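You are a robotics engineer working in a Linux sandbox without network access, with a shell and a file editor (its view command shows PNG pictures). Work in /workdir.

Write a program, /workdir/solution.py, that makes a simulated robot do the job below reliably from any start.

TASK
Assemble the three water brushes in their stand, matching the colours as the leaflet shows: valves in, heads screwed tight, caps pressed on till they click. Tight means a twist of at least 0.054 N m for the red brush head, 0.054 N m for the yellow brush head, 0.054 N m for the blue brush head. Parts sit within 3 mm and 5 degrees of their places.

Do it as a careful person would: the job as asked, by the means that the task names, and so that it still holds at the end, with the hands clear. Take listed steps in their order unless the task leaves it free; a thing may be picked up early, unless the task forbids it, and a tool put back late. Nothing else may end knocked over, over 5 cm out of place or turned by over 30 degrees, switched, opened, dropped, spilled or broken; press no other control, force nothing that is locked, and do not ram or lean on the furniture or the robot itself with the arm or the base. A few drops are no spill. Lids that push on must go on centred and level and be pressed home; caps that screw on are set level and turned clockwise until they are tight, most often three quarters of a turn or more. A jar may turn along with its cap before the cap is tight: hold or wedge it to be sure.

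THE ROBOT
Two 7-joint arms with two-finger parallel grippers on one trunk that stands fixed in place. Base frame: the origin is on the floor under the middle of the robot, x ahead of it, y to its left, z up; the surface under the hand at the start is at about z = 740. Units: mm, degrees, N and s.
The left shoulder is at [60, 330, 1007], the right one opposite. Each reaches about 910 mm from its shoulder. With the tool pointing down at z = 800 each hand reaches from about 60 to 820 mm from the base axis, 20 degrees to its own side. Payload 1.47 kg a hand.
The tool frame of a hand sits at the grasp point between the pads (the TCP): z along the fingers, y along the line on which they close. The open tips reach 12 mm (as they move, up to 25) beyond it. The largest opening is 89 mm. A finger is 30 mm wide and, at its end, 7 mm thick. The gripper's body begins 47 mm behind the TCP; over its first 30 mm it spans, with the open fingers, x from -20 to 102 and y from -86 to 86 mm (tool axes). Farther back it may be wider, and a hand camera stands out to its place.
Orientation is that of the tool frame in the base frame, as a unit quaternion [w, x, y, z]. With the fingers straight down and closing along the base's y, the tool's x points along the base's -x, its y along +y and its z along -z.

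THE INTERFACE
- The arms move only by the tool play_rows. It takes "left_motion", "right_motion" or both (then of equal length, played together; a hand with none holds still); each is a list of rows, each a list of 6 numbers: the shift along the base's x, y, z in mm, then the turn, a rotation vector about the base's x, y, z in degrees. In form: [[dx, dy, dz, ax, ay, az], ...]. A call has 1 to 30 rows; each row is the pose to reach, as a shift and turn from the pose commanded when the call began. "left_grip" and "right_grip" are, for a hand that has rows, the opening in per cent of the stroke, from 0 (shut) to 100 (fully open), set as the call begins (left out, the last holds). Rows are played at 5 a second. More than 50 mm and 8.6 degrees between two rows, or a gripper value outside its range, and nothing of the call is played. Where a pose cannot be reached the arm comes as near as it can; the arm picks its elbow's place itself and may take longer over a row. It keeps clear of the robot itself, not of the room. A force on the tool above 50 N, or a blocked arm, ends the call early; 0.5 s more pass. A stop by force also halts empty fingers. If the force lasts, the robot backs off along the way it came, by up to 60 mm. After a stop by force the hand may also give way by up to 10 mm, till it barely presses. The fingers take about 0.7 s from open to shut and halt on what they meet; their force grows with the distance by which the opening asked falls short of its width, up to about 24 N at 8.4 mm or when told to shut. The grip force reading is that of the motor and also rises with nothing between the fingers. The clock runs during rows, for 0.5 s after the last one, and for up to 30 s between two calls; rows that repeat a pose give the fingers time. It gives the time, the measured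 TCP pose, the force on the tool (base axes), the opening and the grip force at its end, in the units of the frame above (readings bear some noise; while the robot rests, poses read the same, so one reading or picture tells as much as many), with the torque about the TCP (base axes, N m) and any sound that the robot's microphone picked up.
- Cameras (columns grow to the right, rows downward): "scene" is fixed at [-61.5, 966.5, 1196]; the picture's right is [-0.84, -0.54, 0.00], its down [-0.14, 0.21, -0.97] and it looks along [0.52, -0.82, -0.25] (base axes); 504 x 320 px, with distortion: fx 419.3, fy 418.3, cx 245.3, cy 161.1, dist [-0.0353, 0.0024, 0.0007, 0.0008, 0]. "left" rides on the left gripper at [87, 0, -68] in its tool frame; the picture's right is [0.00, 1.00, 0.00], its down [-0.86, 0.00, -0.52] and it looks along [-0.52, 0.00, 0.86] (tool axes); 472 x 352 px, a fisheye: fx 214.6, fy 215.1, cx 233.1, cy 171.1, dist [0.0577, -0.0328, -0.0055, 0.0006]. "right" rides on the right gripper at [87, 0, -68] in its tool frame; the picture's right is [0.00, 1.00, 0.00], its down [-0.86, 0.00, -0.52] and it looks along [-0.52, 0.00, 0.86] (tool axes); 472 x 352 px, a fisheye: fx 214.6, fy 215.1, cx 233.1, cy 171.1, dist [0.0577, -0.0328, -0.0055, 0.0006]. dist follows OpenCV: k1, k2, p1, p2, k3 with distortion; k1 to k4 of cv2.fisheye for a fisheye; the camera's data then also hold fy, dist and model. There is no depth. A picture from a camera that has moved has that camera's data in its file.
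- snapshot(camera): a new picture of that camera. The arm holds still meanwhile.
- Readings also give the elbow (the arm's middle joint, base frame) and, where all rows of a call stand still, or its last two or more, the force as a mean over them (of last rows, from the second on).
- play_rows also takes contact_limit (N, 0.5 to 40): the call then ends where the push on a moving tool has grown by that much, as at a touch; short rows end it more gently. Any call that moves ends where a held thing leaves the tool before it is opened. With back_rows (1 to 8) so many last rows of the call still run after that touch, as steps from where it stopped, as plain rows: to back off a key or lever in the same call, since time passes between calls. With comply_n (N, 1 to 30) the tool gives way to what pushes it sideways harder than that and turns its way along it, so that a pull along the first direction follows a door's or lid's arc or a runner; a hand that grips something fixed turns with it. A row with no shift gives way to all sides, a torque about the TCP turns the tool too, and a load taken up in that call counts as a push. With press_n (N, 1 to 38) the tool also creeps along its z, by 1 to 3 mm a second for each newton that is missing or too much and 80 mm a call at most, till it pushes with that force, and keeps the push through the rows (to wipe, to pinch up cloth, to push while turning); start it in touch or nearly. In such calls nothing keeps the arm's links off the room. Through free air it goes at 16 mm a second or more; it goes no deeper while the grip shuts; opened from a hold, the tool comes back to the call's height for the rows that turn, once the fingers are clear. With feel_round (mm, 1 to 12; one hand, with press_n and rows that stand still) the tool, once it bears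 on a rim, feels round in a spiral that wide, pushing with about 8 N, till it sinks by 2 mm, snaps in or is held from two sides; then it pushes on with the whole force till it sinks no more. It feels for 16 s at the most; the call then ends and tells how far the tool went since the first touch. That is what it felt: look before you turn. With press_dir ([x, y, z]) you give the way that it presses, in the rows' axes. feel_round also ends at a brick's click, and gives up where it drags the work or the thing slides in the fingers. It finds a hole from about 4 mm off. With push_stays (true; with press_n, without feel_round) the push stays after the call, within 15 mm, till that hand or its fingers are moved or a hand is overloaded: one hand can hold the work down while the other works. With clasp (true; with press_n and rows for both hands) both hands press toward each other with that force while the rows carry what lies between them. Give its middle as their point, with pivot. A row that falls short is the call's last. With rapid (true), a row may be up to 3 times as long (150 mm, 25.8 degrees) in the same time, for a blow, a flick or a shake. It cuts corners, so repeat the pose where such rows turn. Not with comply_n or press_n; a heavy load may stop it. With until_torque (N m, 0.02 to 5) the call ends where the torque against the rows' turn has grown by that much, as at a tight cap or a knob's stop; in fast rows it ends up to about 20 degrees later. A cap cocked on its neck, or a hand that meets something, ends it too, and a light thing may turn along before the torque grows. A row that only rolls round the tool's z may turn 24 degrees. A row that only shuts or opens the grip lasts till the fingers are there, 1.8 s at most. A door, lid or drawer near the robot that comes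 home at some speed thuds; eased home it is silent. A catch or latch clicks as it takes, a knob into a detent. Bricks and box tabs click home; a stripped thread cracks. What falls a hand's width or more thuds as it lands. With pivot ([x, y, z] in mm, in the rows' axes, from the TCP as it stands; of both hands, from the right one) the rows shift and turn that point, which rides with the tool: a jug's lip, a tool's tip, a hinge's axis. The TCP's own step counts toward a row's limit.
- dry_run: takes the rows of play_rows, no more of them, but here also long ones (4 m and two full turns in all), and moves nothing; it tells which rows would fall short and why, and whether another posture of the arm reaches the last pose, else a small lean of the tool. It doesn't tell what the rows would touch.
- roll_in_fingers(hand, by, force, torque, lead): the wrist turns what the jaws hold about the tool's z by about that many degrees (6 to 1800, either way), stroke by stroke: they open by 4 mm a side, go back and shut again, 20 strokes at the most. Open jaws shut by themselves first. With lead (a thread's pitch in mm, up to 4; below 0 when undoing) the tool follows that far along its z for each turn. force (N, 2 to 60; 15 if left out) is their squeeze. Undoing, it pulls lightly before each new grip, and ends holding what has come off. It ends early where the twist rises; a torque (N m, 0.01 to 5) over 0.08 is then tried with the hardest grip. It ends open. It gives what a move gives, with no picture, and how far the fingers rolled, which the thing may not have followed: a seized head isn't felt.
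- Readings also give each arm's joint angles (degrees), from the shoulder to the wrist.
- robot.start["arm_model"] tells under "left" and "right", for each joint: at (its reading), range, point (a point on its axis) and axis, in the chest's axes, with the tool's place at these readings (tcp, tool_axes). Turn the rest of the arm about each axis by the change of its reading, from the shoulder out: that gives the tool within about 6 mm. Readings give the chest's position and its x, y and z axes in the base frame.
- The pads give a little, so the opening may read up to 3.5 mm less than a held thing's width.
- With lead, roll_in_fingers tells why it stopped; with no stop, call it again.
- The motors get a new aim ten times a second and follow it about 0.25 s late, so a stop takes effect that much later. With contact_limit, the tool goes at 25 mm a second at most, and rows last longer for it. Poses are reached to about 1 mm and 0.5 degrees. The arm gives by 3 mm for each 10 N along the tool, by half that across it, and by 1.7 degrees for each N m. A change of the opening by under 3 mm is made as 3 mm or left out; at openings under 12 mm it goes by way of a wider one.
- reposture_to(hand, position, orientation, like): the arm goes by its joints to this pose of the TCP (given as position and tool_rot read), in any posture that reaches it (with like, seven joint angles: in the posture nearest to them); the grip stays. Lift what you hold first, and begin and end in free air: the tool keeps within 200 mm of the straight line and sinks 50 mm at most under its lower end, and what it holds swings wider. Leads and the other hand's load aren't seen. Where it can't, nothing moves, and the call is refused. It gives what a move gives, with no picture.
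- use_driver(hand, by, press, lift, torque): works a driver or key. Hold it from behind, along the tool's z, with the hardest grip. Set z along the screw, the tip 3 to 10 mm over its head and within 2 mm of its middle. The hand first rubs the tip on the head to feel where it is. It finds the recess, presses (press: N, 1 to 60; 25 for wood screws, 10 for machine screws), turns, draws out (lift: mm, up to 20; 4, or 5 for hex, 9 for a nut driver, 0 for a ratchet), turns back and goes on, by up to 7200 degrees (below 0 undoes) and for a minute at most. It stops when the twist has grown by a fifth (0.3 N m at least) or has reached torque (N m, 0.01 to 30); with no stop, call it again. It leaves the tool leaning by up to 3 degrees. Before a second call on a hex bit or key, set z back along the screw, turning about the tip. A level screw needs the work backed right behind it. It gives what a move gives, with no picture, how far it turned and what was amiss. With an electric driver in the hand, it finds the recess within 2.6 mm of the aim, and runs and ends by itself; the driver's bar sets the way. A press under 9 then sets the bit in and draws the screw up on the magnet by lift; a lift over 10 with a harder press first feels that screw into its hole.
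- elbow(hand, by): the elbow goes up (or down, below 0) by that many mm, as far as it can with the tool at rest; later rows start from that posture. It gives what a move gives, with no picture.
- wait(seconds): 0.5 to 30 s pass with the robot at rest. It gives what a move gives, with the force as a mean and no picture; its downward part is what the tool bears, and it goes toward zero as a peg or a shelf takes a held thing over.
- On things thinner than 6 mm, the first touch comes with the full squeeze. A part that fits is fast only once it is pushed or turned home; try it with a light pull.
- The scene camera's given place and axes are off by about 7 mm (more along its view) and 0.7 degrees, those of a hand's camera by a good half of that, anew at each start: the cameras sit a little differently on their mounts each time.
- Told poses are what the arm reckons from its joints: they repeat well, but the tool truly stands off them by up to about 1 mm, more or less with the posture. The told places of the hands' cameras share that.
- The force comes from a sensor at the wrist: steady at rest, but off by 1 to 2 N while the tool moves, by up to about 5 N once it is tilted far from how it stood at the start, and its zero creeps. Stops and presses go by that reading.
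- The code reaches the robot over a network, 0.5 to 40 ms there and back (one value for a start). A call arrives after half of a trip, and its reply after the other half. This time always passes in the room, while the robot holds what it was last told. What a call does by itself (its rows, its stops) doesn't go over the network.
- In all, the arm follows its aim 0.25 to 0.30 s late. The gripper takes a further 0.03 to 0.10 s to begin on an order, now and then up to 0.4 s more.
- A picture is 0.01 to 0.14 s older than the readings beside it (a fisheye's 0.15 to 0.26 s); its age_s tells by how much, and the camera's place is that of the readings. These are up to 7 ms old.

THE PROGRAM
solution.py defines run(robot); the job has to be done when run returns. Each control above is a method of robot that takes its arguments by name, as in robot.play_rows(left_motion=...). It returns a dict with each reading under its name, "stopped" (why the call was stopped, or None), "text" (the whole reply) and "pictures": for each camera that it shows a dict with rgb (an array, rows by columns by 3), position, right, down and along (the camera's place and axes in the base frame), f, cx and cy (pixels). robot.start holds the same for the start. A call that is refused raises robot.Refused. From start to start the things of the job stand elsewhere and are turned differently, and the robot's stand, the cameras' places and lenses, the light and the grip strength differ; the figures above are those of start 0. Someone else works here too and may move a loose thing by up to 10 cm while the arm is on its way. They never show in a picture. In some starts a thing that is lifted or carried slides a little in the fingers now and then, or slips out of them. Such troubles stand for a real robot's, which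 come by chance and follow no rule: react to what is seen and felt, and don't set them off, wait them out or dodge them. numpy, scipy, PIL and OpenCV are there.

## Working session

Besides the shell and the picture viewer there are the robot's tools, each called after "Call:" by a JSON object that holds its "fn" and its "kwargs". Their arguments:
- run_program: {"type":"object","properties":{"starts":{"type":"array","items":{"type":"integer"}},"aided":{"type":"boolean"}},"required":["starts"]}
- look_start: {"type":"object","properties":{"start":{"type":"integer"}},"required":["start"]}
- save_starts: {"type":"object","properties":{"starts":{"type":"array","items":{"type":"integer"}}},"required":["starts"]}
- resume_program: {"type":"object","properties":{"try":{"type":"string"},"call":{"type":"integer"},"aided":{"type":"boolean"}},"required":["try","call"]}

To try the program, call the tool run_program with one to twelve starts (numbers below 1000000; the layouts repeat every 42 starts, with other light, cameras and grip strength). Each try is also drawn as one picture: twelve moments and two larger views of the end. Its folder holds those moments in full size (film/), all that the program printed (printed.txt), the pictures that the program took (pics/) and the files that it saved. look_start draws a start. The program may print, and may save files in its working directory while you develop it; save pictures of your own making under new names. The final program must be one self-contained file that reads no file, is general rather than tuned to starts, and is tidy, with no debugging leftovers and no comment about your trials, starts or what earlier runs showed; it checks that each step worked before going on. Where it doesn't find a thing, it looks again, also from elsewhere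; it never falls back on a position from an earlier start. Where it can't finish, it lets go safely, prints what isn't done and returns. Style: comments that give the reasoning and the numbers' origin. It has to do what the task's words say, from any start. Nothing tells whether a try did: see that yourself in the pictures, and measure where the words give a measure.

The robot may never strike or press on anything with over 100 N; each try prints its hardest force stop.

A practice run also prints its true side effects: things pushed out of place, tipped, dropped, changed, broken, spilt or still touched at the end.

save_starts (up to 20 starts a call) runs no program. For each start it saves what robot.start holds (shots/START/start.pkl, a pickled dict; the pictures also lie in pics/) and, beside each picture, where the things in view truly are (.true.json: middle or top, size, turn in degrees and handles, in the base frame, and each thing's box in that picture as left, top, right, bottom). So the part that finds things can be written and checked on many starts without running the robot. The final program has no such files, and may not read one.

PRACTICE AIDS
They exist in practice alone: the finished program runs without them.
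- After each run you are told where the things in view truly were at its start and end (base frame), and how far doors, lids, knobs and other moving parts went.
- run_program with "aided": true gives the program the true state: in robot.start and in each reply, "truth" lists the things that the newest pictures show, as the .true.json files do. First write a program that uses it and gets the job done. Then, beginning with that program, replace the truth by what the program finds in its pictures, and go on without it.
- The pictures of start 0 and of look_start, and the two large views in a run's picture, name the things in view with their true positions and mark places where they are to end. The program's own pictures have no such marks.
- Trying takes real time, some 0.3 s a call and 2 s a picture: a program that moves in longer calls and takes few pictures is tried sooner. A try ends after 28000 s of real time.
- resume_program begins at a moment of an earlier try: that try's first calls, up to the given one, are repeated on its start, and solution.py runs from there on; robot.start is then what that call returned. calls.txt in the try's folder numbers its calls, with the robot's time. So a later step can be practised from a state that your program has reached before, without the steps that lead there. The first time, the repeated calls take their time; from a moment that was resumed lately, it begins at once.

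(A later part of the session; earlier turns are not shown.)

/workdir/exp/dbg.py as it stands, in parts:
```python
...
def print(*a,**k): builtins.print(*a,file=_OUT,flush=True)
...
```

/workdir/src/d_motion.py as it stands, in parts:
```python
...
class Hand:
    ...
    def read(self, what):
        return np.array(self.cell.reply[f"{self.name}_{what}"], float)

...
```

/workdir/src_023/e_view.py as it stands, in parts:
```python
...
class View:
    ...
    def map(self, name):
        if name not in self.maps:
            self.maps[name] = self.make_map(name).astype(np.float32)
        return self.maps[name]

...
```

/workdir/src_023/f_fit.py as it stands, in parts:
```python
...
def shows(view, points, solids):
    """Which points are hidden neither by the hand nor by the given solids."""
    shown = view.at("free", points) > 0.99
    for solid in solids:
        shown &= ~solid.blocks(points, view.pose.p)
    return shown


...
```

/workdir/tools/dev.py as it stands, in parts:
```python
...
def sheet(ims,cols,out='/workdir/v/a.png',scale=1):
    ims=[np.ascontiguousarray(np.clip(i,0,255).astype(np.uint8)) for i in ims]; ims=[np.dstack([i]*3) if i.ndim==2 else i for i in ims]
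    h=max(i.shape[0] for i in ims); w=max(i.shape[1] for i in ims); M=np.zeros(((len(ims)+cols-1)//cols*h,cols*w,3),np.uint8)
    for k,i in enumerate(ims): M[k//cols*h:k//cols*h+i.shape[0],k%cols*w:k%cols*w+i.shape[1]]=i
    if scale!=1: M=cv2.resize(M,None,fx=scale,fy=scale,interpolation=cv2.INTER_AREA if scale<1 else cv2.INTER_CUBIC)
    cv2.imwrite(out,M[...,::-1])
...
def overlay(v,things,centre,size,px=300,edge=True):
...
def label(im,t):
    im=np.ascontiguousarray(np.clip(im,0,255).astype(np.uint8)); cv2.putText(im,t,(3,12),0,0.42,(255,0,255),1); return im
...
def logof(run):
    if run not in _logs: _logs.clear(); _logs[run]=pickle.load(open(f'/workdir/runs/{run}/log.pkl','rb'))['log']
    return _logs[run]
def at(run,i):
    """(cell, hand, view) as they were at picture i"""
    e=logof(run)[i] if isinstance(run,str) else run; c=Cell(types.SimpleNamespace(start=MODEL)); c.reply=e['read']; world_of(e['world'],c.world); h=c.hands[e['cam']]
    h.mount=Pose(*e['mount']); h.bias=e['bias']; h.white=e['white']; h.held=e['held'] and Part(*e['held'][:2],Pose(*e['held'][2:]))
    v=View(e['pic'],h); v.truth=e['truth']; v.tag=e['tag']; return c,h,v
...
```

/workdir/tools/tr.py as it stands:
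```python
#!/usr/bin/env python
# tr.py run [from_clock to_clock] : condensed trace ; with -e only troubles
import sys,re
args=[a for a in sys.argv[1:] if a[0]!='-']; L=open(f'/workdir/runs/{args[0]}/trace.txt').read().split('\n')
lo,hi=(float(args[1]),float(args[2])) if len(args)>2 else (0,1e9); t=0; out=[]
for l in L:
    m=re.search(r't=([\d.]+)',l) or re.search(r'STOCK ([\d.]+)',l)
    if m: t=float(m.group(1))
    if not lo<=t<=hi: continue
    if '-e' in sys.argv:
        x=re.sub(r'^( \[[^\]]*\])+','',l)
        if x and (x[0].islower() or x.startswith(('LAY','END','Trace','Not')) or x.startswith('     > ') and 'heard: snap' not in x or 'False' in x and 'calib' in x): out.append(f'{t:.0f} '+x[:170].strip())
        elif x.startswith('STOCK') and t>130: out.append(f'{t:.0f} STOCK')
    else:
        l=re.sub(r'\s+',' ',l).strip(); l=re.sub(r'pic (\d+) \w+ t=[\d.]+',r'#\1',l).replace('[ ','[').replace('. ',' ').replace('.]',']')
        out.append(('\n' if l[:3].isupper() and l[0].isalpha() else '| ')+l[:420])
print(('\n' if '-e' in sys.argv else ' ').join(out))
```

```bash
cd /workdir && cat src/m_fasten.py src/n_job.py; cat exp/dbg.py
```

```text
# ---------------------------------------------------------------- making a part fast

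ABOVE = STAND_TOP + 205   # the fingertips are then 40 mm over a finished brush
TWIST = 0.13   # N m: tight is 0.054; the reading has 0.01 of noise, and the thread's own drag is as much
# How far the fingers lean outward over a brush, how they are rolled for that, and how far they then turn to either side.
# Upright they reach 680 mm from the shoulder, and a lean adds 4 mm a degree. Rolled and leaning by 16 degrees, the shut
# tips have a long, level edge straight under the TCP; a corner would catch in a barrel's mouth.
PRESSING = [(0, 0, 0), (16, 90, 0), (16, -90, 0)]
SCREWING = [(0, 0, 110), (15, 0, 60), (25, 0, 45)]


def get_over(hand, colour, low, opening, stances):
    """Brings a hand, the given one if it can, over a brush and takes a look at that. Returns the hand, the pose that
    has its tips at the height low, and how far it has room to turn from there both ways."""
    world = hand.cell.world
    solids, balls = world.solids(skip_brush=colour), np.vstack([finger_balls(opening), palm_balls(opening)])
    for (lean, roll, sweep), hand in itertools.product(stances, (hand, hand.other)):
        at = np.array([*world.socket(colour).p[:2], low + tip_depth(opening) / np.cos(np.radians(lean))])
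        options = []
        for yaw in range(-120, 121, 15):
            pose = Pose(at, turn(Y, -lean) @ frame(-Z, heading(roll))).spun(yaw - heading_of(at - hand.arm.points[0]))
            high = pose + Z * (ABOVE - at[2])
            if all(map(hand.arm.may_reach, (high, pose.spun(-sweep), pose.spun(sweep)))):
                room = min(clearance(placed(balls, pose.spun(by)), solids) for by in np.arange(-sweep, sweep + 1, 5))
                if room >= 2:
                    options.append((abs(yaw) - 5 * min(room, 15) + hand.cell.whim(60), pose, high))
        for _, pose, high in sorted(options, key=lambda option: option[0]):
            hand.other.park()
            found = postures_along(hand, [high, pose], opening, solids)
            if found and abs(found[1][6]) + sweep < 140:
                hand.grip(opening)
                hand.go(found[1], high)
                sight_brush(world, colour, [hand.picture()])
                return hand, Pose([*world.socket(colour).p[:2], at[2]], pose.R), sweep
    raise Trouble(f"no hand can get over the {colour} brush")


def press(hand, kind, colour):
    """Feels with the shut fingertips that a part is there at its height, and pushes it home: a cap till it clicks."""
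    cell, world = hand.cell, hand.cell.world
    hand, home, _ = get_over(hand, colour, world.seat(kind, colour).p[2] + LENGTH[kind], 0, PRESSING)
    try:
        if not (hand.glide(home + 12 * Z, contact_limit=3) or hand.glide(home - 5 * Z, step=1.4, contact_limit=2)):
            world.built[colour].pop()
            raise Gone(f"there is no {kind} in the {colour} brush")
        for force in (14, 22, 30) if kind == "cap" else (6,):
            hand.glide(home - 15 * Z, step=1.0, contact_limit=force)
            if cell.clicks:
                break
        if not cell.clicks and (kind == "cap" or hand.pose.p[2] > home.p[2] + 3):
            raise Amiss(f"the {kind} of the {colour} brush doesn't go home", colour)
        if hand.pose.p[2] > home.p[2] + 3:
            raise Trouble(f"the {colour} brush stands too tall")
    finally:
        hand.glide(home + Z * (ABOVE - home.p[2]))


def screw(hand, colour):
    """Turns a head down in strokes, some three turns in all, till the twist stays high with the wrist at rest."""
    world, opening = hand.cell.world, WIDTH["head"] + 12
    hand, middle, sweep = get_over(hand, colour, world.seat("head", colour).p[2] + 10, opening, SCREWING)
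    try:
        if hand.glide(middle, contact_limit=3):
            raise Trouble(f"the fingers don't get round the {colour} head")
        for _ in range(1100 // sweep):
            hand.spin(middle, -sweep)
            hand.grip(0)
            if hand.opening < WIDTH["head"] - 3.5:
                world.built[colour].pop()
                raise Gone(f"there is no head on the {colour} brush")
            at_rest = hand.read("torque")[2]
            # The thread's start jolts the wrist too. Only on its seat does the twist keep growing, by 0.012 N m a degree.
            if hand.spin(middle, sweep - 10, 12.0, until_torque=0.05):
                stop = -turn_between(middle.R, hand.pose.R)[2]
                for more in range(3, 31, 3):
                    hand.spin(middle, stop + more)
                    if hand.read("torque")[2] - at_rest >= TWIST:
                        return
            hand.grip(opening)
        raise Amiss(f"the {colour} head doesn't get tight", colour)
    finally:
        hand.grip(opening)
        hand.glide(hand.aim + Z * (ABOVE - hand.aim.p[2]))


def take_out(hand, colour):
    """Lifts the top part off a brush, however it sits there. The tips keep over what it should have gone into."""
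    world, kind = hand.cell.world, hand.cell.world.built[colour][-1]
    seat = world.seat(kind, colour)
    hand, at, _ = get_over(hand, colour, seat.p[2] + BEARING[kind][0] + (2.5 if kind == "valve" else 14), WIDTH[kind] + 22,
                           [(lean, 0, 0) for lean in (0, 15)])
    hand.glide(at, contact_limit=3)
    hand.grip(0)
    world.fast.discard((world.built[colour].pop(), colour))
    hand.held = Part(kind, None if kind == "valve" else colour, hand.pose.inverse() @ seat)
    hand.glide(at + Z * (ABOVE - at.p[2]), step=10.0)


# ---------------------------------------------------------------- the job

PATIENCE = 12   # setbacks in a row before the brushes that lack a part are given up


def take(cell, part, colours, least):
    """Picks a part up with a grasp of at least that merit which suits one of the colours' places (None: any grasp).
    Returns (hand, colour), or None if there is no such grasp."""
    for hand, colour in itertools.product(cell.nearest_first(part.middle), colours):
        if any(grasp.merit >= least for grasp in grasps(cell.world, part, colour is not None)):
            hand.other.park()
            plan = plan_pick(hand, part, colour)
            if plan and plan[0].merit >= least:
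                pick(hand, part, *plan)
                return hand, colour
    return None


def make_room(cell, part):
    """Carries off the neighbour that is most in the way of the fingers, or else pushes the part itself clear."""
    world = cell.world
    for other in sorted(world.loose, key=lambda other: np.linalg.norm(other.middle - part.middle)):
        if other is not part and rooms(part.vertices(), np.zeros((1, 3)), other.solids(), table=False)[0] < 20 and grasps(world, other, False):
            examine(cell.nearest_first(other.middle)[0], other)
            taken = take(cell, other, [None], 0.2)
            if taken:
                lay_down(taken[0])
                return
    if not any(shove(hand, part) for hand in cell.nearest_first(part.middle)):
        raise Trouble(f"the fingers can't get at the {part}")


def fetch(cell, part, colours):
    """Takes a part so that it can be put in, and returns (hand, colour). Where it lies too awkwardly for that, it is
    laid somewhere better first."""
    for moved in range(4):
        examine(cell.nearest_first(part.middle)[0], part)
        taken = take(cell, part, colours, 0.5) or not moved and take(cell, part, [None], 0.7) \
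            or take(cell, part, colours, 0.2) or take(cell, part, [None], 0.2)
        if not taken:
            make_room(cell, part)
        elif taken[1] and holding_square(taken[0]):
            return taken
        else:
            part = lay_down(taken[0])
    raise Trouble(f"the fingers find no hold on the {part}")


def bring(cell, kind, colours):
    """Puts the handiest part of a kind into one of the colours' brushes. Returns (hand, colour)."""
    world = cell.world
    parts = [part for part in world.loose if part.kind == kind and part.colour in (None, *colours)]
    if not parts:
        raise Gone(f"no {kind} is in sight")
    part = max(parts, key=lambda part: max([grasp.merit for grasp in grasps(world, part)] + [-1]) + cell.whim(3))
    hand, colour = fetch(cell, part, [part.colour] if part.colour else colours)
    for last in (False, False, True):
        try:
            put(hand, colour)
            return hand, colour
        except Trouble as trouble:
            if last or not holding(hand):
                raise
            print(trouble)
            cell.setbacks += 1
            if isinstance(trouble, StandMoved):
                seek_stand(hand)


def free_hands(cell):
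    """Lays down what the hands hold. Tells if one has lost its part."""
    lost = False
    for hand in cell.hands.values():
        if holding(hand):
            lay_down(hand)
        elif hand.held:
            hand.held, lost = None, True
    return lost


def recover(cell, trouble):
    """Undoes what went wrong, and looks the table over if anything isn't where it was thought to be."""
    lost = free_hands(cell)
    if isinstance(trouble, Amiss):
        take_out(cell.nearest_first(cell.world.socket(trouble.colour).p)[0], trouble.colour)
        free_hands(cell)
    if lost or isinstance(trouble, (Gone, StandMoved, Amiss)) or cell.setbacks % 3 == 0:
        take_stock(cell)


def next_step(world, colours):
    """The leaflet's first kind of part that isn't home in all of these brushes, and those that lack it."""
    for kind in KINDS:
        lacking = [colour for colour in colours if (kind, colour) not in world.fast]
        if lacking:
            return kind, lacking
    return None, []


def fit_one(cell, kind, colours):
    """Gets a part of that kind home in one of the brushes; one that is in already comes first."""
    world = cell.world
    colour = next((colour for colour in colours if kind in world.built[colour]), None)
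    if colour:
        hand = cell.nearest_first(world.socket(colour).p)[0]
    else:
        cell.clicks = 0
        hand, colour = bring(cell, kind, colours)
    if kind == "head":
        screw(hand, colour)
    else:
        press(hand, kind, colour)
    world.fast.add((kind, colour))


def assemble(cell):
    """Takes the leaflet's steps in turn, each for all three brushes, and tries anew what fails."""
    world, colours, trouble, most = cell.world, list(COLOURS), None, 0
    while next_step(world, colours)[0]:
        try:
            if trouble:
                recover(cell, trouble)
            kind, lacking = next_step(world, colours)
            # One stubborn brush shall not hold up the others.
            fit_one(cell, kind, lacking if cell.setbacks < 3 else [lacking[cell.setbacks % len(lacking)]])
            trouble = None
        except (Trouble, cell.robot.Refused) as error:
            print(error)
            cell.setbacks, trouble = cell.setbacks + 1, error
        if len(world.fast) > most:
            cell.setbacks, most = 0, len(world.fast)
        elif cell.setbacks >= PATIENCE:
            cell.setbacks, colours = 0, [colour for colour in colours if colour not in next_step(world, colours)[1]]


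def withdraw(cell):
    for hand in cell.hands.values():
        try:
            if holding(hand):
                lay_down(hand)
            hand.park()
        except Trouble as trouble:
            print(trouble)


def run(robot):
    cell = Cell(robot)
    try:
        explore(cell)
        assemble(cell)
    except Trouble as trouble:
        print(trouble)
    withdraw(cell)
    undone = [f"{colour} {kind}" for kind in KINDS for colour in COLOURS if (kind, colour) not in cell.world.fast]
    print("Not done: " + ", ".join(undone) if undone else "All three brushes are assembled.")


# ---- dev hooks
import pickle, time, os, traceback
np.set_printoptions(precision=2,suppress=True,linewidth=200)
import builtins
_OUT=open('trace.txt','w')
def print(*a,**k): builtins.print(*a,file=_OUT,flush=True)
LOG=[]; TAG=['survey']; T={}; LAST=[None]; CELL=[None]
START=int(os.getcwd().split('start')[-1]) if 'start' in os.getcwd() else -1
def dump_world(w):
    P=lambda p:None if p is None else (p.p,p.R)
    return dict(stand=P(w.stand),slots=dict(w.slots),leaflet=P(w.leaflet),boards=[(b.pose.p,b.pose.R,b.railed) for b in w.boards],loose=[(p.kind,p.colour,p.pose.p,p.pose.R) for p in w.loose],clutter=[(s.pose.p,s.half) for s in w.clutter],built={k:list(v) for k,v in w.built.items()},fast=set(w.fast))
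_V=View.__init__
def _init(s,pic,hand):
    import sys
    _V(s,pic,hand); h=hand.held; f=sys._getframe(1); names=[]
    while f: names.append(f.f_code.co_name); f=f.f_back
    tag='calib' if 'circle_stand' in names else 'survey' if 'survey' in names else [n for n in names if n not in('picture','look','wrapped','<listcomp>','take_aim','come_down')][0]
    LOG.append(dict(tag=tag,cam=hand.name,pic=pic,read={k:v for k,v in hand.cell.reply.items() if k not in('pictures','truth','text')},truth=LAST[0],
        held=h and (h.kind,h.colour,h.pose.p,h.pose.R),mount=(hand.mount.p,hand.mount.R),bias=hand.bias,white=hand.white,world=dump_world(hand.cell.world)))
    print(f'  pic {len(LOG)-1} {tag} t={hand.cell.reply["clock"]}')
View.__init__=_init
_C=Cell.__init__
def _cinit(s,robot):
    class R:
        def __getattr__(s,k):
            f=getattr(robot,k)
            if not callable(f) or k=='Refused': return f
            def g(**a):
                r=f(**a)
                x=' | '.join(l for l in r.get('text','').split('\n') if l and not l.startswith(('left_','right_','chest','clock','stops so')) and 'joints allow' not in l and not l.startswith('hardest'))
                if x and k!='snapshot' and 'truth' not in x and 'changed by as much' not in x and 'torque grew' not in x or 'heard' in x: print('     >',k,r.get('clock'),x.replace('the force on the tool changed by as much as was asked; the commanded pose now lies on the row\'s line, as far along as the tool got','touch')[:300])
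                return r
            return g
        def snapshot(s,**k):
            r=robot.snapshot(**k); LAST[0]=r.get('truth')
            for t in r.get('truth',[]):
                if 'centre' in t: T[t['name'],tuple(t['centre'])]=t
            return r
    _C(s,R()); CELL[0]=s
Cell.__init__=_cinit
def truth(*keys):
    r=CELL[0].robot.snapshot(camera='scene')
    for t in r.get('truth',[]):
        if all(k in t['name'] for k in keys): print('    truth',{k:v for k,v in t.items() if k not in('box','size')})
def describe(g):
    t=g.held.pose.inverse(); tip=t([0,0,tip_depth(WIDTH[g.held.kind])]); a=g.held.pose.axis
    return f"pitch {angle(a,-Z):.0f} side {np.sign(a[0]+1e-6):.0f} tip {tip[1:]} open {g.opening} merit {g.merit:.2f} tilt {angle(g.tool.axis,-Z):.0f}"
SNAPS=[]; HOPS=[]
def save(): pickle.dump(dict(log=LOG,truth=list(T.values()),snaps=SNAPS,hops=HOPS),open('log.pkl','wb'))
def _tinit(s,what):
    Exception.__init__(s,what); c=CELL[0]
    e=dict(what=what,read={k:v for k,v in c.reply.items() if k not in('pictures','truth','text')},world=dump_world(c.world),truth=LAST[0])
    for n,h in c.hands.items(): e[n]=dict(bias=h.bias,mount=(h.mount.p,h.mount.R),held=h.held and (h.held.kind,h.held.colour,h.held.pose.p,h.held.pose.R),goal=getattr(h,'goal',None))
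    SNAPS.append(e); print(f'  snap {len(SNAPS)-1} t={c.reply["clock"]}',what)
Trouble.__init__=_tinit
_R=Hand.route
def _route(s,goal,solids):
    s.goal=goal; return _R(s,goal,solids)
Hand.route=_route
_H=Hand.hop
def _hop(s,goal,pose=None,depth=0):
    a=s.joints; t=s.cell.reply['clock']
    try: _H(s,goal,pose,depth)
    finally:
        HOPS.append((s.name,t,s.cell.reply['clock'],a,goal,s.joints,depth))
        if np.abs(s.joints-goal).max()>20: print('     > hop off',a.round(),goal.round(),s.joints.round())
Hand.hop=_hop


def _wrap(name,after=None,before=None):
    f=globals()[name]
    def wrapped(*a,**k):
        if before: before(*a,**k)
        r=f(*a,**k)
        if after: after(r,*a,**k)
        return r
    globals()[name]=wrapped
def _caller(n=3):
    import sys
    f=sys._getframe(n); return f.f_code.co_name
def _clock(): return CELL[0].reply['clock']
def _near_truth(p):
    ts=[t for t in (LAST[0] or []) if 'centre' in t and p.kind in t['name'] and (p.colour or '') in t['name']]
    if not ts: return ''
    L={'red':58,'yellow':60,'blue':63}[p.colour] if p.kind=='head' else LENGTH[p.kind]; m=p.pose(L/2*Z)
    t=min(ts,key=lambda t:np.linalg.norm(m-t['centre'])); return f"err {(m-t['centre']).round(1)} tilt {angle(p.pose.axis,Z):.0f}/{t['tilt']}"
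_fit=fit
def fit(*a,**k):
    r=_fit(*a,**k); c=_caller(2)
    if c in('sight_brush','come_down'): print(f'     {c} fit {r[1]:.2f}',r[0].p.round(1))
    return r
_wrap('best_fit',lambda r,*a,**k:_caller()=='sight_brush' and print(f'     brush {r[1]:.2f}',r[0](102*Z).round(1)))
def _sh(r,held,view):
    s=_fit(r.pieces(),view.tool@r.pose,[view],np.zeros(6),reach=1.5)[1]
    print(f'     held {s:.2f}',held.pose.local(r.middle).round(1)-MIDDLE[r.kind]*Z,f'{angle(held.pose.axis,r.pose.axis):.1f}',_near_truth(r.at(view.tool@r.pose)))
_wrap('sight_held',_sh)
_wrap('examine',lambda r,h,p:print('   examined',p,p.middle.round(1),p.pose.axis,_near_truth(p)),lambda h,p:print(f'EXAMINE {p} {h.name} t={_clock()}',p.middle.round()))
_wrap('pick',lambda r,h,*a:print('   picked w',h.opening),lambda h,p,g,j:print(f'PICK {p} {h.name} t={_clock()}',describe(g)))
_wrap('plan_shove',lambda r,h,p:print(f'SHOVE {p} {h.name} t={_clock()}',r and (r[1].p,r[1].axis,r[1].R[:,1],r[2])))
_wrap('put',None,lambda h,c:print(f'PUT {h.held} {c} t={_clock()}'))
_wrap('feel_in',lambda r,h,home,k:print('   in',r),lambda h,home,k:print('   home',home.p.round(1)))
_wrap('lay_down',None,lambda h:print(f'LAY {h.held} t={_clock()}'))
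_wrap('press',None,lambda h,k,c:print(f'PRESS {k} {c} t={_clock()}'))
_wrap('screw',None,lambda h,c:print(f'SCREW {c} t={_clock()}'))
_wrap('get_over',lambda r,h,c,*a:print('   over',r[0].name,r[1].p.round(1),f'lean {angle(r[1].axis,-Z):.0f}',[(t['name'].split()[-1],t['centre'],t['tilt']) for t in LAST[0] or [] if 'centre' in t and np.linalg.norm(np.array(t['centre'][:2])-r[1].p[:2])<20 and t['centre'][2]>790]))
_wrap('take_stock',lambda r,c,*a:print('STOCK',_clock(),'stand',c.world.stand.p.round(),'boards',len(c.world.boards),'clutter',len(c.world.clutter),[f'{p} {p.middle.round()}' for p in c.world.loose]))
_wrap('calibrate',lambda r,h,*a:print('   calib',h.name,r,h.mount.p,h.bias))
_G=Hand.glide
def _glide(s,pose,*a,**k):
    r=_G(s,pose,*a,**k)
    if r: print(f'     touch {_caller(2)} lim {k.get("contact_limit")} at',s.pose.p.round(1),'short',(s.pose.p-pose.p).round(1),'F',s.read('wrist_force'),'w',s.opening)
    return r
Hand.glide=_glide
_S=Hand.spin
def _spin(s,m,to,*a,**k):
    r=_S(s,m,to,*a,**k)
    if to not in(-110,-60,-45): _OUT.write(f' [{to:.0f}{"!" if r else ""} {s.read("torque")[2]:.2f}]')
    return r
Hand.spin=_spin
_run=run
def run(robot):
    t0=time.time(); c0=time.process_time()
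    try: _run(robot)
    except Exception: print(traceback.format_exc()); builtins.print(traceback.format_exc()[-200:])
    finally:
        save(); w=CELL[0].world; print('END',_clock(),'real',round(time.time()-t0),'cpu',round(time.process_time()-c0))
        builtins.print(len(w.fast),'fast; clock',_clock(),'real',round(time.time()-t0),'cpu',round(time.process_time()-c0))
```

```bash
cd /workdir && cat tools/dev.py exp/o1.py; cat tools/sum.py; cat tools/t.sh; grep -n "STOCK\|snap" runs/024_start27/trace.txt | cut -c1-420
```

```text
# offline harness: loads src/*.py and rebuilds Views from logged pictures
import glob,pickle,sys,time,types
for f in sorted(glob.glob('/workdir/src/*.py')): exec(compile(open(f).read(),f,'exec'))
np.set_printoptions(precision=2,suppress=True,linewidth=200)
MODEL=pickle.load(open('/workdir/shots/0/start.pkl','rb'))
def load(run):
    d=pickle.load(open(f'/workdir/runs/{run}/log.pkl','rb')); log=d['log'] if isinstance(d,dict) else d
    cell=Cell(types.SimpleNamespace(start=MODEL)); views=[]
    for e in log:
        cell.reply=e['read']; v=View(e['pic'],cell.hands[e['cam']]); v.tag=e['tag']; v.cam=e['cam']; v.read=e['read']; views.append(v)
    for h in cell.hands.values():
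        vs=[v for v in views if v.hand is h and v.tag=='survey'] or [v for v in views if v.hand is h]
        if vs:
            px=np.concatenate([v.rgb[20:200:4,100:380:4].reshape(-1,3) for v in vs]).astype(float); px=px[(px.max(1)<250)&(px.max(1)>70)]
            h.white=3*np.median(px/px.sum(1,keepdims=True),0)
    return cell,views,(d.get('truth') if isinstance(d,dict) else None)
def sheet(ims,cols,out='/workdir/v/a.png',scale=1):
    ims=[np.ascontiguousarray(np.clip(i,0,255).astype(np.uint8)) for i in ims]; ims=[np.dstack([i]*3) if i.ndim==2 else i for i in ims]
    h=max(i.shape[0] for i in ims); w=max(i.shape[1] for i in ims); M=np.zeros(((len(ims)+cols-1)//cols*h,cols*w,3),np.uint8)
    for k,i in enumerate(ims): M[k//cols*h:k//cols*h+i.shape[0],k%cols*w:k%cols*w+i.shape[1]]=i
    if scale!=1: M=cv2.resize(M,None,fx=scale,fy=scale,interpolation=cv2.INTER_AREA if scale<1 else cv2.INTER_CUBIC)
    cv2.imwrite(out,M[...,::-1])
def false(v):
    m=lambda n:v.map(n)[...,None]
    a=m('red')*[255,0,0]+m('yellow')*[255,255,0]+m('blue')*[0,80,255]+m('wood')*[70,40,0]+m('dark')*[255,255,255]
    return np.clip(a,0,255)*(0.5+0.5*m('free'))+(1-m('free'))*[0,60,0]
def overlay(v,things,centre,size,px=300,edge=True):
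    ray=unit(centre-v.pose.p); R=frame(ray,v.pose.R[:,0]); g=(np.arange(px)+.5)/px*size-size/2
    P=centre+g[None,:,None]*R[:,0]+g[:,None,None]*R[:,1]; uv=v.project(P).astype(np.float32)
    im=cv2.remap(v.map('rgb'),uv,None,cv2.INTER_CUBIC); im=np.ascontiguousarray(np.clip(im*min(2,200/np.percentile(im,98)),0,255).astype(np.uint8))
    for t in things:
        pieces,pose=(t.pieces(),t.pose) if hasattr(t,'pose') else t
        pts=pose(outline(pieces,pose,v)[0]); d=(pts-v.pose.p)@R; q=d[:,:2]/d[:,2:]*np.linalg.norm(centre-v.pose.p); q=(q/size+.5)*px-.5
        for a in q: cv2.circle(im,tuple((a*16).round().astype(int).tolist()),12,(0,255,0),-1,cv2.LINE_AA,4)
    return im
def label(im,t):
    im=np.ascontiguousarray(np.clip(im,0,255).astype(np.uint8)); cv2.putText(im,t,(3,12),0,0.42,(255,0,255),1); return im
def tfind(T,name): return [t for t in T if name in t['name'] and 'centre' in t]
def prepare(run,boards=True):
    c,V,T=load(run); w=c.world; sv=[v for v in V if v.tag=='survey']
    for h in c.hands.values():
        own=[v for v in sv if v.hand is h][:3]; h.white=table_colour(own); assert find_stand(w,own)
        h.ok=calibrate(h,own,[v for v in V if v.hand is h and v.tag=='calib'][:4])
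    if boards: w.boards=find_boards(sv); w.leaflet=find_leaflet(sv)
    return c,V,T
def ortho(v,pose,w,h,res,step=10):
    gx,gy=np.arange(-w/2,w/2,res)+res/2,np.arange(-h/2,h/2,res)+res/2
    P=pose(np.dstack([*np.meshgrid(gx,-gy),np.zeros((len(gy),len(gx)))])); im=cv2.remap(v.map('rgb'),v.project(P).astype(np.float32),None,cv2.INTER_CUBIC)
    im=np.ascontiguousarray(np.clip(im*min(2.5,215/np.percentile(im,97)),0,255).astype(np.uint8))
    if step:
        for x in np.arange(-(w//2//step)*step,w/2,step):
            for y in np.arange(-(h//2//step)*step,h/2,step): cv2.circle(im,(int((x+w/2)/res),int((y+h/2)/res)),2 if x%50==0 and y%50==0 else 1,(0,255,0) if x and y else (255,0,255),-1)
    return im
ALL=[(k,c) for k in('barrel','head','cap') for c in COLOURS]+[('valve',None)]*3
def compare(p,T):
    ts=[t for t in T if 'centre' in t and p.kind in t['name'] and (p.colour or '') in t['name']]
    if not ts: return 'no truth'
    L={'red':58,'yellow':60,'blue':63}[p.colour] if p.kind=='head' else LENGTH[p.kind]; m=p.pose(L/2*Z)
    t=min(ts,key=lambda t:np.linalg.norm(m-t['centre'])); tilt=angle(p.pose.axis,Z); dy=(heading_of(p.pose.axis)-t['yaw']-90+90)%180-90
    return f"err {m-t['centre']} tilt {tilt:.0f}/{t['tilt']} dyaw {dy if 10<t['tilt']<170 else 0:.1f}"
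def world_of(d,w=None):
    w=w or World(); P=lambda p:None if p is None else Pose(*p)
    w.stand=P(d['stand']); w.slots=d['slots']; w.leaflet=P(d['leaflet']); w.boards=[Board(Pose(p,R),r) for p,R,r in d['boards']]
    w.loose=[Part(k,cc,Pose(p,R)) for k,cc,p,R in d['loose']]; w.clutter=[Solid(Pose(p,np.eye(3)),h) for p,h in d['clutter']]
    if 'built' in d: w.built={k:list(v) for k,v in d['built'].items()}; w.fast=set(d['fast']) if 'fast' in d else {('head',c) for c in d['tight']}
    return w
_logs={}
def logof(run):
    if run not in _logs: _logs.clear(); _logs[run]=pickle.load(open(f'/workdir/runs/{run}/log.pkl','rb'))['log']
    return _logs[run]
def at(run,i):
    """(cell, hand, view) as they were at picture i"""
    e=logof(run)[i] if isinstance(run,str) else run; c=Cell(types.SimpleNamespace(start=MODEL)); c.reply=e['read']; world_of(e['world'],c.world); h=c.hands[e['cam']]
    h.mount=Pose(*e['mount']); h.bias=e['bias']; h.white=e['white']; h.held=e['held'] and Part(*e['held'][:2],Pose(*e['held'][2:]))
    v=View(e['pic'],h); v.truth=e['truth']; v.tag=e['tag']; return c,h,v
def setq(c,h,q):
    t=h.arm.chain(q)[0]; r=dict(c.reply); n=h.name
    r[n+'_joint angles']=list(q); r[n+'_position']=list(t.p); x,y,z,w=Rotation.from_matrix(t.R).as_quat(); r[n+'_tool_rot']=[w,x,y,z]; c.reply=r
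def describe(g):
    t=g.held.pose.inverse(); tip=t([0,0,tip_depth(WIDTH[g.held.kind])]); a=g.held.pose.axis
    return f"pitch {angle(a,-Z):.0f} side {np.sign(a[0]+1e-6):.0f} tip {tip[1:]} open {g.opening} merit {g.merit:.2f} tilt {angle(g.tool.axis,-Z):.0f}"
def snap(run,i):
    """cell as it was at the i-th trouble"""
    e=pickle.load(open(f'/workdir/runs/{run}/log.pkl','rb'))['snaps'][i]; c=Cell(types.SimpleNamespace(start=MODEL)); c.reply=e['read']; world_of(e['world'],c.world)
    for n,h in c.hands.items():
        d=e[n]; h.bias=d['bias']; h.mount=Pose(*d['mount']); h.held=d['held'] and Part(*d['held'][:2],Pose(*d['held'][2:]))
    print(e['what'],e['read']['clock']); return c
# o1.py run:pic:size ... : overlays of loose parts round the examined place
exec(open('/workdir/tools/dev.py').read())
ims=[]
for a in sys.argv[1:]:
    run,i,x,y,size=a.split(':'); c,h,v=at(run,int(i)); p=np.array([float(x),float(y),752.]); w=c.world
    ims.append(label(overlay(v,[q for q in w.loose if np.linalg.norm(q.middle-p)<float(size)],p,float(size),300),a))
sheet(ims,4)
#!/usr/bin/env python
# sum.py NNN : one capped line of troubles per start
import sys,re,glob,itertools
for d in sorted(glob.glob(f'/workdir/runs/{sys.argv[1]}_start*'),key=lambda d:int(d.split('start')[-1])):
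    t=0; ev=[]
    try: L=open(d+'/trace.txt').read().split('\n')
    except Exception: L=open(d+'/printed.txt').read().split('\n')
    for l in L:
        m=re.search(r't=([\d.]+)',l)
        if m: t=int(float(m.group(1)))
        x=re.sub(r'^( \[[^\]]*\])+','',l)
        if x.startswith('     > '):
            x='hopoff' if 'hop off' in x else 'SLIP' if 'left the tool' in x else 'LEANT' if 'leant' in x else 'thud' if 'thud' in x else 'outofreach' if 'out of reach' in x else '' if 'hardest' in x or 'heard: snap' in x else x[7:60]
        elif x.startswith('LAY'): x='LAY'
        elif x.startswith('SHOVE'): x='SHOVE'+('-' if 'None' in x else '')
        elif not(x and (x[0].islower() or x.startswith(('END','Trace','Not','All'))) or 'False' in x and 'calib' in x): x=''
        x=x.replace("isn't where it seemed to be",'MISS').replace('the ','').strip()[:70]
        if x: ev.append((t,x))
    out=[]
    for k,g in itertools.groupby(ev,lambda e:e[1]):
        g=list(g); out.append(f'{g[0][0]} {k}'+(f' x{len(g)}' if len(g)>1 else ''))
    s='; '.join(out); print(d.split('start')[-1]+':',s if len(s)<700 else s[:500]+' ... '+s[-180:])
#!/bin/sh
# t.sh run from to : short trace
/workdir/tools/tr.py "$@" | sed -E 's/sight_brush fit ([0-9.]+) \[[^]]*\]/st \1/g; s/ w [0-9.]+//g; s/touch (feel_in|press) //g; s/\| stopped in[^|]*//; s/pick fit ([0-9.]+) \[[^]]*\]/pf \1/' | cut -c1-${W:-620}
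17:STOCK 74.7 stand [603.  67. 776.] boards 2 clutter 19 ['blue head [ 764. -169.  759.]', 'yellow cap [ 741. -266.  759.]', 'blue barrel [644. 273. 768.]', 'blue cap [ 693. -260.  759.]', 'red barrel [641. 211. 768.]', 'yellow barrel [646. 336. 767.]', 'valve [773. 296. 761.]', 'valve [672. 178. 761.]', 'red cap [ 670. -214.  759.]', 'valve [712. 191. 761.]', 'red head [ 631. -215.  759.]']
226: [100 0.00] [100 0.01] [100 0.01] [100 0.00] [100 0.00] [100! -0.01] [-74 -0.01] [-71 0.00] [-68 0.08] [-65 0.09] [-62 0.11] [-59 0.20]  snap 0 t=739.8 no head is in sight
234:STOCK 770.9 stand [603.  66. 776.] boards 2 clutter 19 ['red cap [ 671. -213.  759.]', 'yellow cap [ 741. -265.  759.]', 'blue cap [ 693. -260.  759.]']
235:  snap 1 t=770.9 no head is in sight
251:STOCK 849.0 stand [603.  67. 776.] boards 2 clutter 18 ['blue cap [ 693. -260.  759.]', 'yellow cap [ 741. -265.  758.]', 'red cap [ 671. -213.  759.]']
252:  snap 2 t=849.0 no head is in sight
268:STOCK 933.2 stand [603.  67. 776.] boards 2 clutter 18 ['blue cap [ 693. -259.  759.]', 'red cap [ 671. -213.  759.]', 'yellow cap [ 741. -265.  758.]']
269:  snap 3 t=933.2 no head is in sight
285:STOCK 1017.6 stand [603.  67. 776.] boards 2 clutter 18 ['blue cap [ 693. -260.  759.]', 'yellow cap [ 741. -265.  759.]', 'red cap [ 671. -213.  759.]']
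286:  snap 4 t=1017.6 no head is in sight
302:STOCK 1103.1 stand [603.  67. 776.] boards 2 clutter 18 ['blue cap [ 692. -260.  759.]', 'yellow cap [ 741. -265.  758.]', 'red cap [ 671. -213.  760.]']
303:  snap 5 t=1103.1 no head is in sight
319:STOCK 1188.8 stand [603.  67. 776.] boards 2 clutter 18 ['blue cap [ 693. -260.  760.]', 'red cap [ 671. -213.  759.]', 'yellow head [ 787. -246.  759.]']
371:     > play_rows 1405.8 heard: snap | stopped in row 16 (left hand): touch
399:     > play_rows 1480.9 heard: snap | stopped in row 15 (right hand): touch
401:  snap 6 t=1481.9 no cap is in sight
409:STOCK 1512.1 stand [603.  66. 776.] boards 2 clutter 19 ['yellow cap [ 896. -358.  749.]']
436:     > play_rows 1583.9 heard: snap | stopped in row 16 (right hand): touch
```

```bash
cd /workdir && export OMP_NUM_THREADS=1 && sed -n 226,250p runs/024_start27/trace.txt | cut -c1-200; sed -n 319,345p runs/024_start27/trace.txt | cut -c1-260; cat > exp/q1.py <<'E'
exec(open('/workdir/tools/dev.py').read())
run='024_start27'
L=logof(run)
idx=[i for i,e in enumerate(L) if e['tag']=='survey' and 740<e['read']['clock']<772]
print(idx)
ims=[]
for i in idx:
    c,h,v=at(run,i)
    p=np.array([770,-255,759.])
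    if shows(v,p[None],[])[0]:
        ims.append(label(overlay(v,[],p,160,300),str(i)))
        g=v.map('yellow'); v.maps['rgb']=np.dstack([g*255]*3); ims.append(overlay(v,[],p,160,300))
sheet(ims,4)
E
python exp/q1.py
```

```text
 [100 0.00] [100 0.01] [100 0.01] [100 0.00] [100 0.00] [100! -0.01] [-74 -0.01] [-71 0.00] [-68 0.08] [-65 0.09] [-62 0.11] [-59 0.20]  snap 0 t=739.8 no head is in sight
no head is in sight
  pic 62 survey t=749.1
  pic 63 survey t=751.9
  pic 64 survey t=756.6
  pic 65 survey t=762.5
  pic 66 survey t=766.2
  pic 67 survey t=770.9
STOCK 770.9 stand [603.  66. 776.] boards 2 clutter 19 ['red cap [ 671. -213.  759.]', 'yellow cap [ 741. -265.  759.]', 'blue cap [ 693. -260.  759.]']
  snap 1 t=770.9 no head is in sight
no head is in sight
  pic 68 survey t=784.2
  pic 69 survey t=787.3
  pic 70 survey t=792.0
  pic 71 survey t=799.7
  pic 72 survey t=804.4
  pic 73 survey t=811.6
  pic 74 survey t=815.6
  pic 75 survey t=821.7
  pic 76 survey t=824.6
  pic 77 survey t=828.7
  pic 78 survey t=835.6
  pic 79 survey t=840.1
  pic 80 survey t=845.6
  pic 81 survey t=849.0
STOCK 1188.8 stand [603.  67. 776.] boards 2 clutter 18 ['blue cap [ 693. -260.  760.]', 'red cap [ 671. -213.  759.]', 'yellow head [ 787. -246.  759.]']
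EXAMINE yellow head right t=1188.8 [ 787. -246.  759.]
  pic 138 examine t=1208.9
  pic 139 examine t=1213.0
   examined yellow head [ 787.1 -246.5  758.8] [-0.85 -0.53  0.  ] err [-0.1 -0.4  0.8] tilt 90/90
PICK yellow head right t=1213.0 pitch 70 side 1 tip [-1.5 10. ] open 29.0 merit 1.26 tilt 20
  pic 140 pick t=1221.8
     come_down fit 0.69 [ 798.  -238.9  758.7]
   picked w 18.8
PUT yellow head yellow t=1229.8
  pic 141 put t=1235.7
     held 0.66 [-0.    0.1  -0.35] 0.3 err [-0.2  0.1 -0.1] tilt 1/0
     sight_brush fit 1.00 [602.7  66.7 776. ]
     brush 0.93 [603.1  67.  850. ]
  pic 142 put t=1241.0
     held 0.70 [-0.   -0.3  -0.15] 0.2 err [-0.6 -0.1 -0.4] tilt 0/0
     sight_brush fit 1.00 [602.7  67.  776. ]
     brush 0.71 [603.1  67.  850. ]
   home [590.4  49.4 862.9]
     touch feel_in lim 3 at [591.2  49.6 869.1] short [ 0.8  0.2 11.2] F [ 0.1 -1.2  1.1] w 18.8
   in True
SCREW yellow t=1251.4
  pic 143 get_over t=1260.0
     sight_brush fit 1.00 [602.7  67.2 776. ]
     brush 0.67 [602.9  66.5 850. ]
   over right [602.7  67.2 872.6] lean 0 [('barrel', [604.0, 67.0, 799.0], 0), ('head', [604.0, 67.0, 874.0], 0)]
 [100 0.00] [100 0.00] [100 0.01] [100 0.00] [100 0.01] [100! -0.01] [-84 -0.01] [-81 -0.01] [-78 0.05] [-75 0.09] [-72 0.09] [-69 0.12]EXAMINE blue cap right t=1328.8 [ 693. -260.  760.]
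[62, 63, 64, 65, 66, 67]
```

View /workdir/v/a.png

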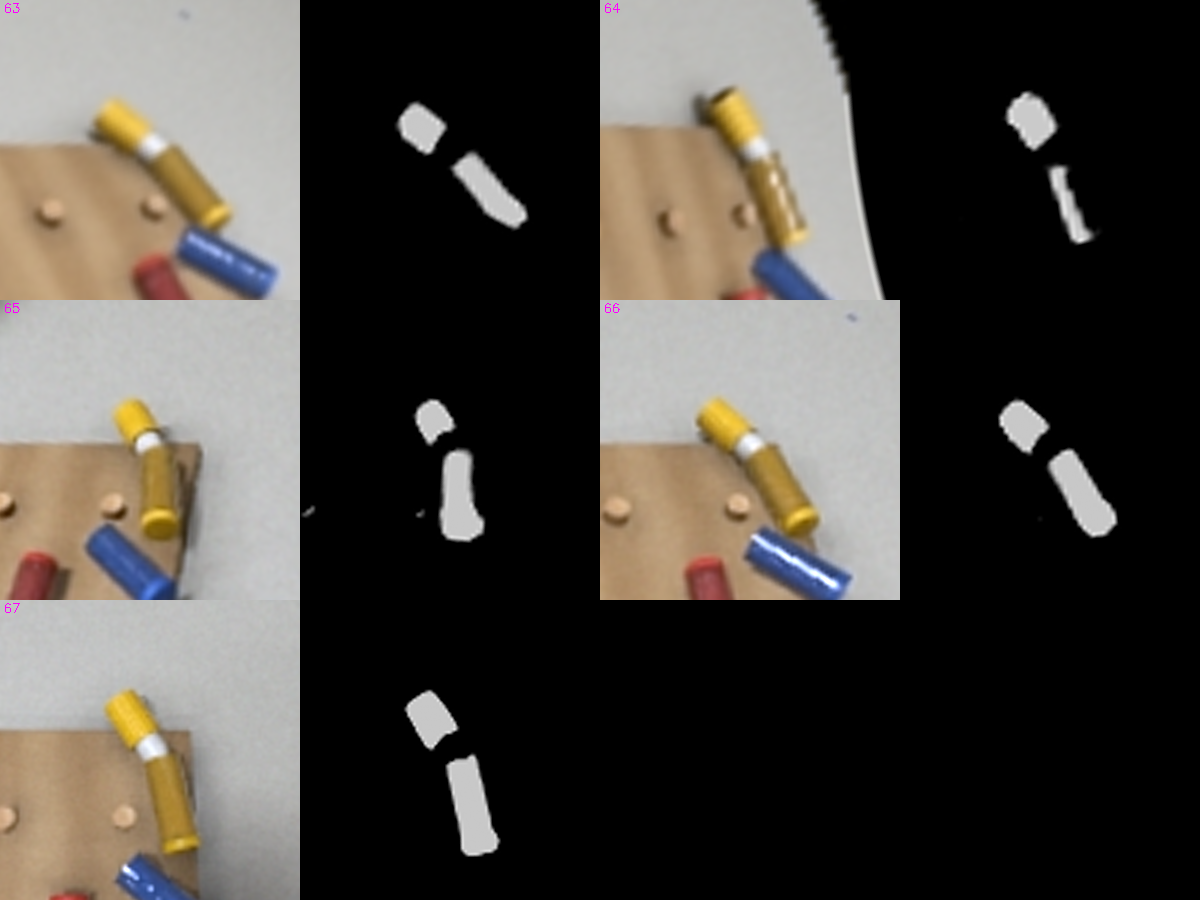

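```bash
cd /workdir && export OMP_NUM_THREADS=1 && grep -n "STOCK\|snap\|SHOVE\|EXAMINE.*head\|examined.*head" runs/024_start9/trace.txt | cut -c1-460 | head -30; python exp/o1.py 024_start9:56:775:-8:200 024_start9:57:775:-8:200 024_start9:67:775:-8:200 024_start9:68:775:-8:200 024_start9:87:621:-376:200 024_start9:88:621:-376:200  024_start9:1:700:0:500 024_start9:9:620:-376:400
```

```text
17:STOCK 72.0 stand [646.  -7. 776.] boards 2 clutter 18 ['blue cap [ 709. -351.  750.]', 'blue head [779. -12. 750.]', 'red cap [590. -90. 759.]', 'red head [ 769. -121.  759.]', 'blue barrel [619. 292. 768.]', 'valve [752. 444. 745.]', 'yellow cap [ 589. -186.  759.]', 'yellow barrel [623. 354. 767.]', 'red barrel [615. 230. 768.]', 'valve [691. 318. 761.]', 'valve [705. 179. 753.]', 'yellow head [ 621. -376.  749.]']
175:EXAMINE red head right t=483.3 [ 769. -121.  759.]
178:   examined red head [ 769.4 -121.6  759. ] [-0.67  0.74  0.  ] err [-0.1  0.   1. ] tilt 90/90
201: [50! 0.01] [4 0.02] [7 0.04] [10 0.02] [13 0.04] [16 0.04] [19 0.04] [22 0.05] [25 0.04] [28 0.02] [31 0.03] [50 0.06] [50! 0.00] [-15 0.01] [-12 0.01] [-9 0.02] [-6 0.04] [-3 0.02] [0 0.03] [3 0.03] [6 0.04] [9 0.03] [12 0.04] [50! -0.03] [-29 -0.03] [-26 0.00] [-23 -0.01] [-20 0.02] [-17 0.00] [-14 0.01] [-11 0.03] [-8 0.01] [-5 0.03] [-2 0.05] [50! 0.00] [-4 0.02] [-1 0.05] [2 0.04] [5 0.05] [8 0.04] [11 0.04] [14 0.06] [17 0.05] [20 0.04] [23 0.05
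204:   examined blue head [779.  -12.  749.9] [ 0.76 -0.65 -0.  ] err [ 0.9 -0.8 -0.1] tilt 90/90
205:SHOVE blue head right t=751.5 (array([799.57, -64.93, 767.52]), array([ 0.34,  0.15, -0.93]), array([0.88, 0.31, 0.37]), array([-0.34,  0.94,  0.  ]))
208:EXAMINE blue head left t=775.1 [766.  26. 750.]
211:  snap 0 t=791.6 the blue head isn't where it seemed to be
219:STOCK 818.6 stand [645.  -6. 776.] boards 2 clutter 19 ['blue cap [ 709. -351.  750.]', 'red cap [590. -90. 759.]', 'blue head [770.  -3. 749.]', 'yellow cap [ 589. -186.  760.]', 'yellow head [ 621. -376.  750.]']
220:EXAMINE blue head right t=818.6 [770.  -3. 749.]
223:   examined blue head [769.3  -3.8 749.7] [ 0.99  0.11 -0.  ] err [ 0.4 -0.7  0.7] tilt 90/90
224:SHOVE blue head right t=843.0 None
225:SHOVE blue head left t=843.0 None
226:  snap 1 t=843.0 the fingers can't get at the blue head
228:EXAMINE blue head right t=843.0 [769.  -4. 750.]
231:   examined blue head [769.3  -3.7 749.7] [ 0.99  0.13 -0.  ] err [ 0.4 -0.4  0.7] tilt 90/90
232:SHOVE blue head right t=870.2 None
233:SHOVE blue head left t=870.2 None
234:  snap 2 t=870.2 the fingers can't get at the blue head
250:STOCK 942.6 stand [646.  -7. 776.] boards 2 clutter 18 ['blue cap [ 709. -351.  750.]', 'red cap [591. -90. 759.]', 'blue head [770.  -4. 749.]', 'yellow cap [ 589. -186.  759.]', 'yellow head [ 620. -376.  750.]']
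251:EXAMINE blue head right t=942.6 [770.  -4. 749.]
254:   examined blue head [769.2  -3.6 749.6] [ 0.99  0.12 -0.  ] err [ 0.3 -0.3  0.6] tilt 90/90
255:SHOVE blue head right t=972.5 None
256:SHOVE blue head left t=972.5 None
257:  snap 3 t=972.5 the fingers can't get at the blue head
259:EXAMINE yellow head right t=972.5 [ 620. -376.  750.]
262:  snap 4 t=993.2 the yellow head isn't where it seemed to be
278:STOCK 1060.2 stand [646.  -7. 776.] boards 2 clutter 18 ['blue cap [ 709. -351.  751.]', 'blue head [770.  -4. 749.]', 'red cap [591. -91. 758.]', 'yellow cap [ 589. -186.  759.]', 'yellow head [ 620. -376.  751.]']
279:EXAMINE blue head right t=1060.2 [770.  -4. 749.]
282:   examined blue head [769.3  -3.7 749.5] [ 0.99  0.12 -0.  ] err [ 0.4 -0.5  0.5] tilt 90/90
```

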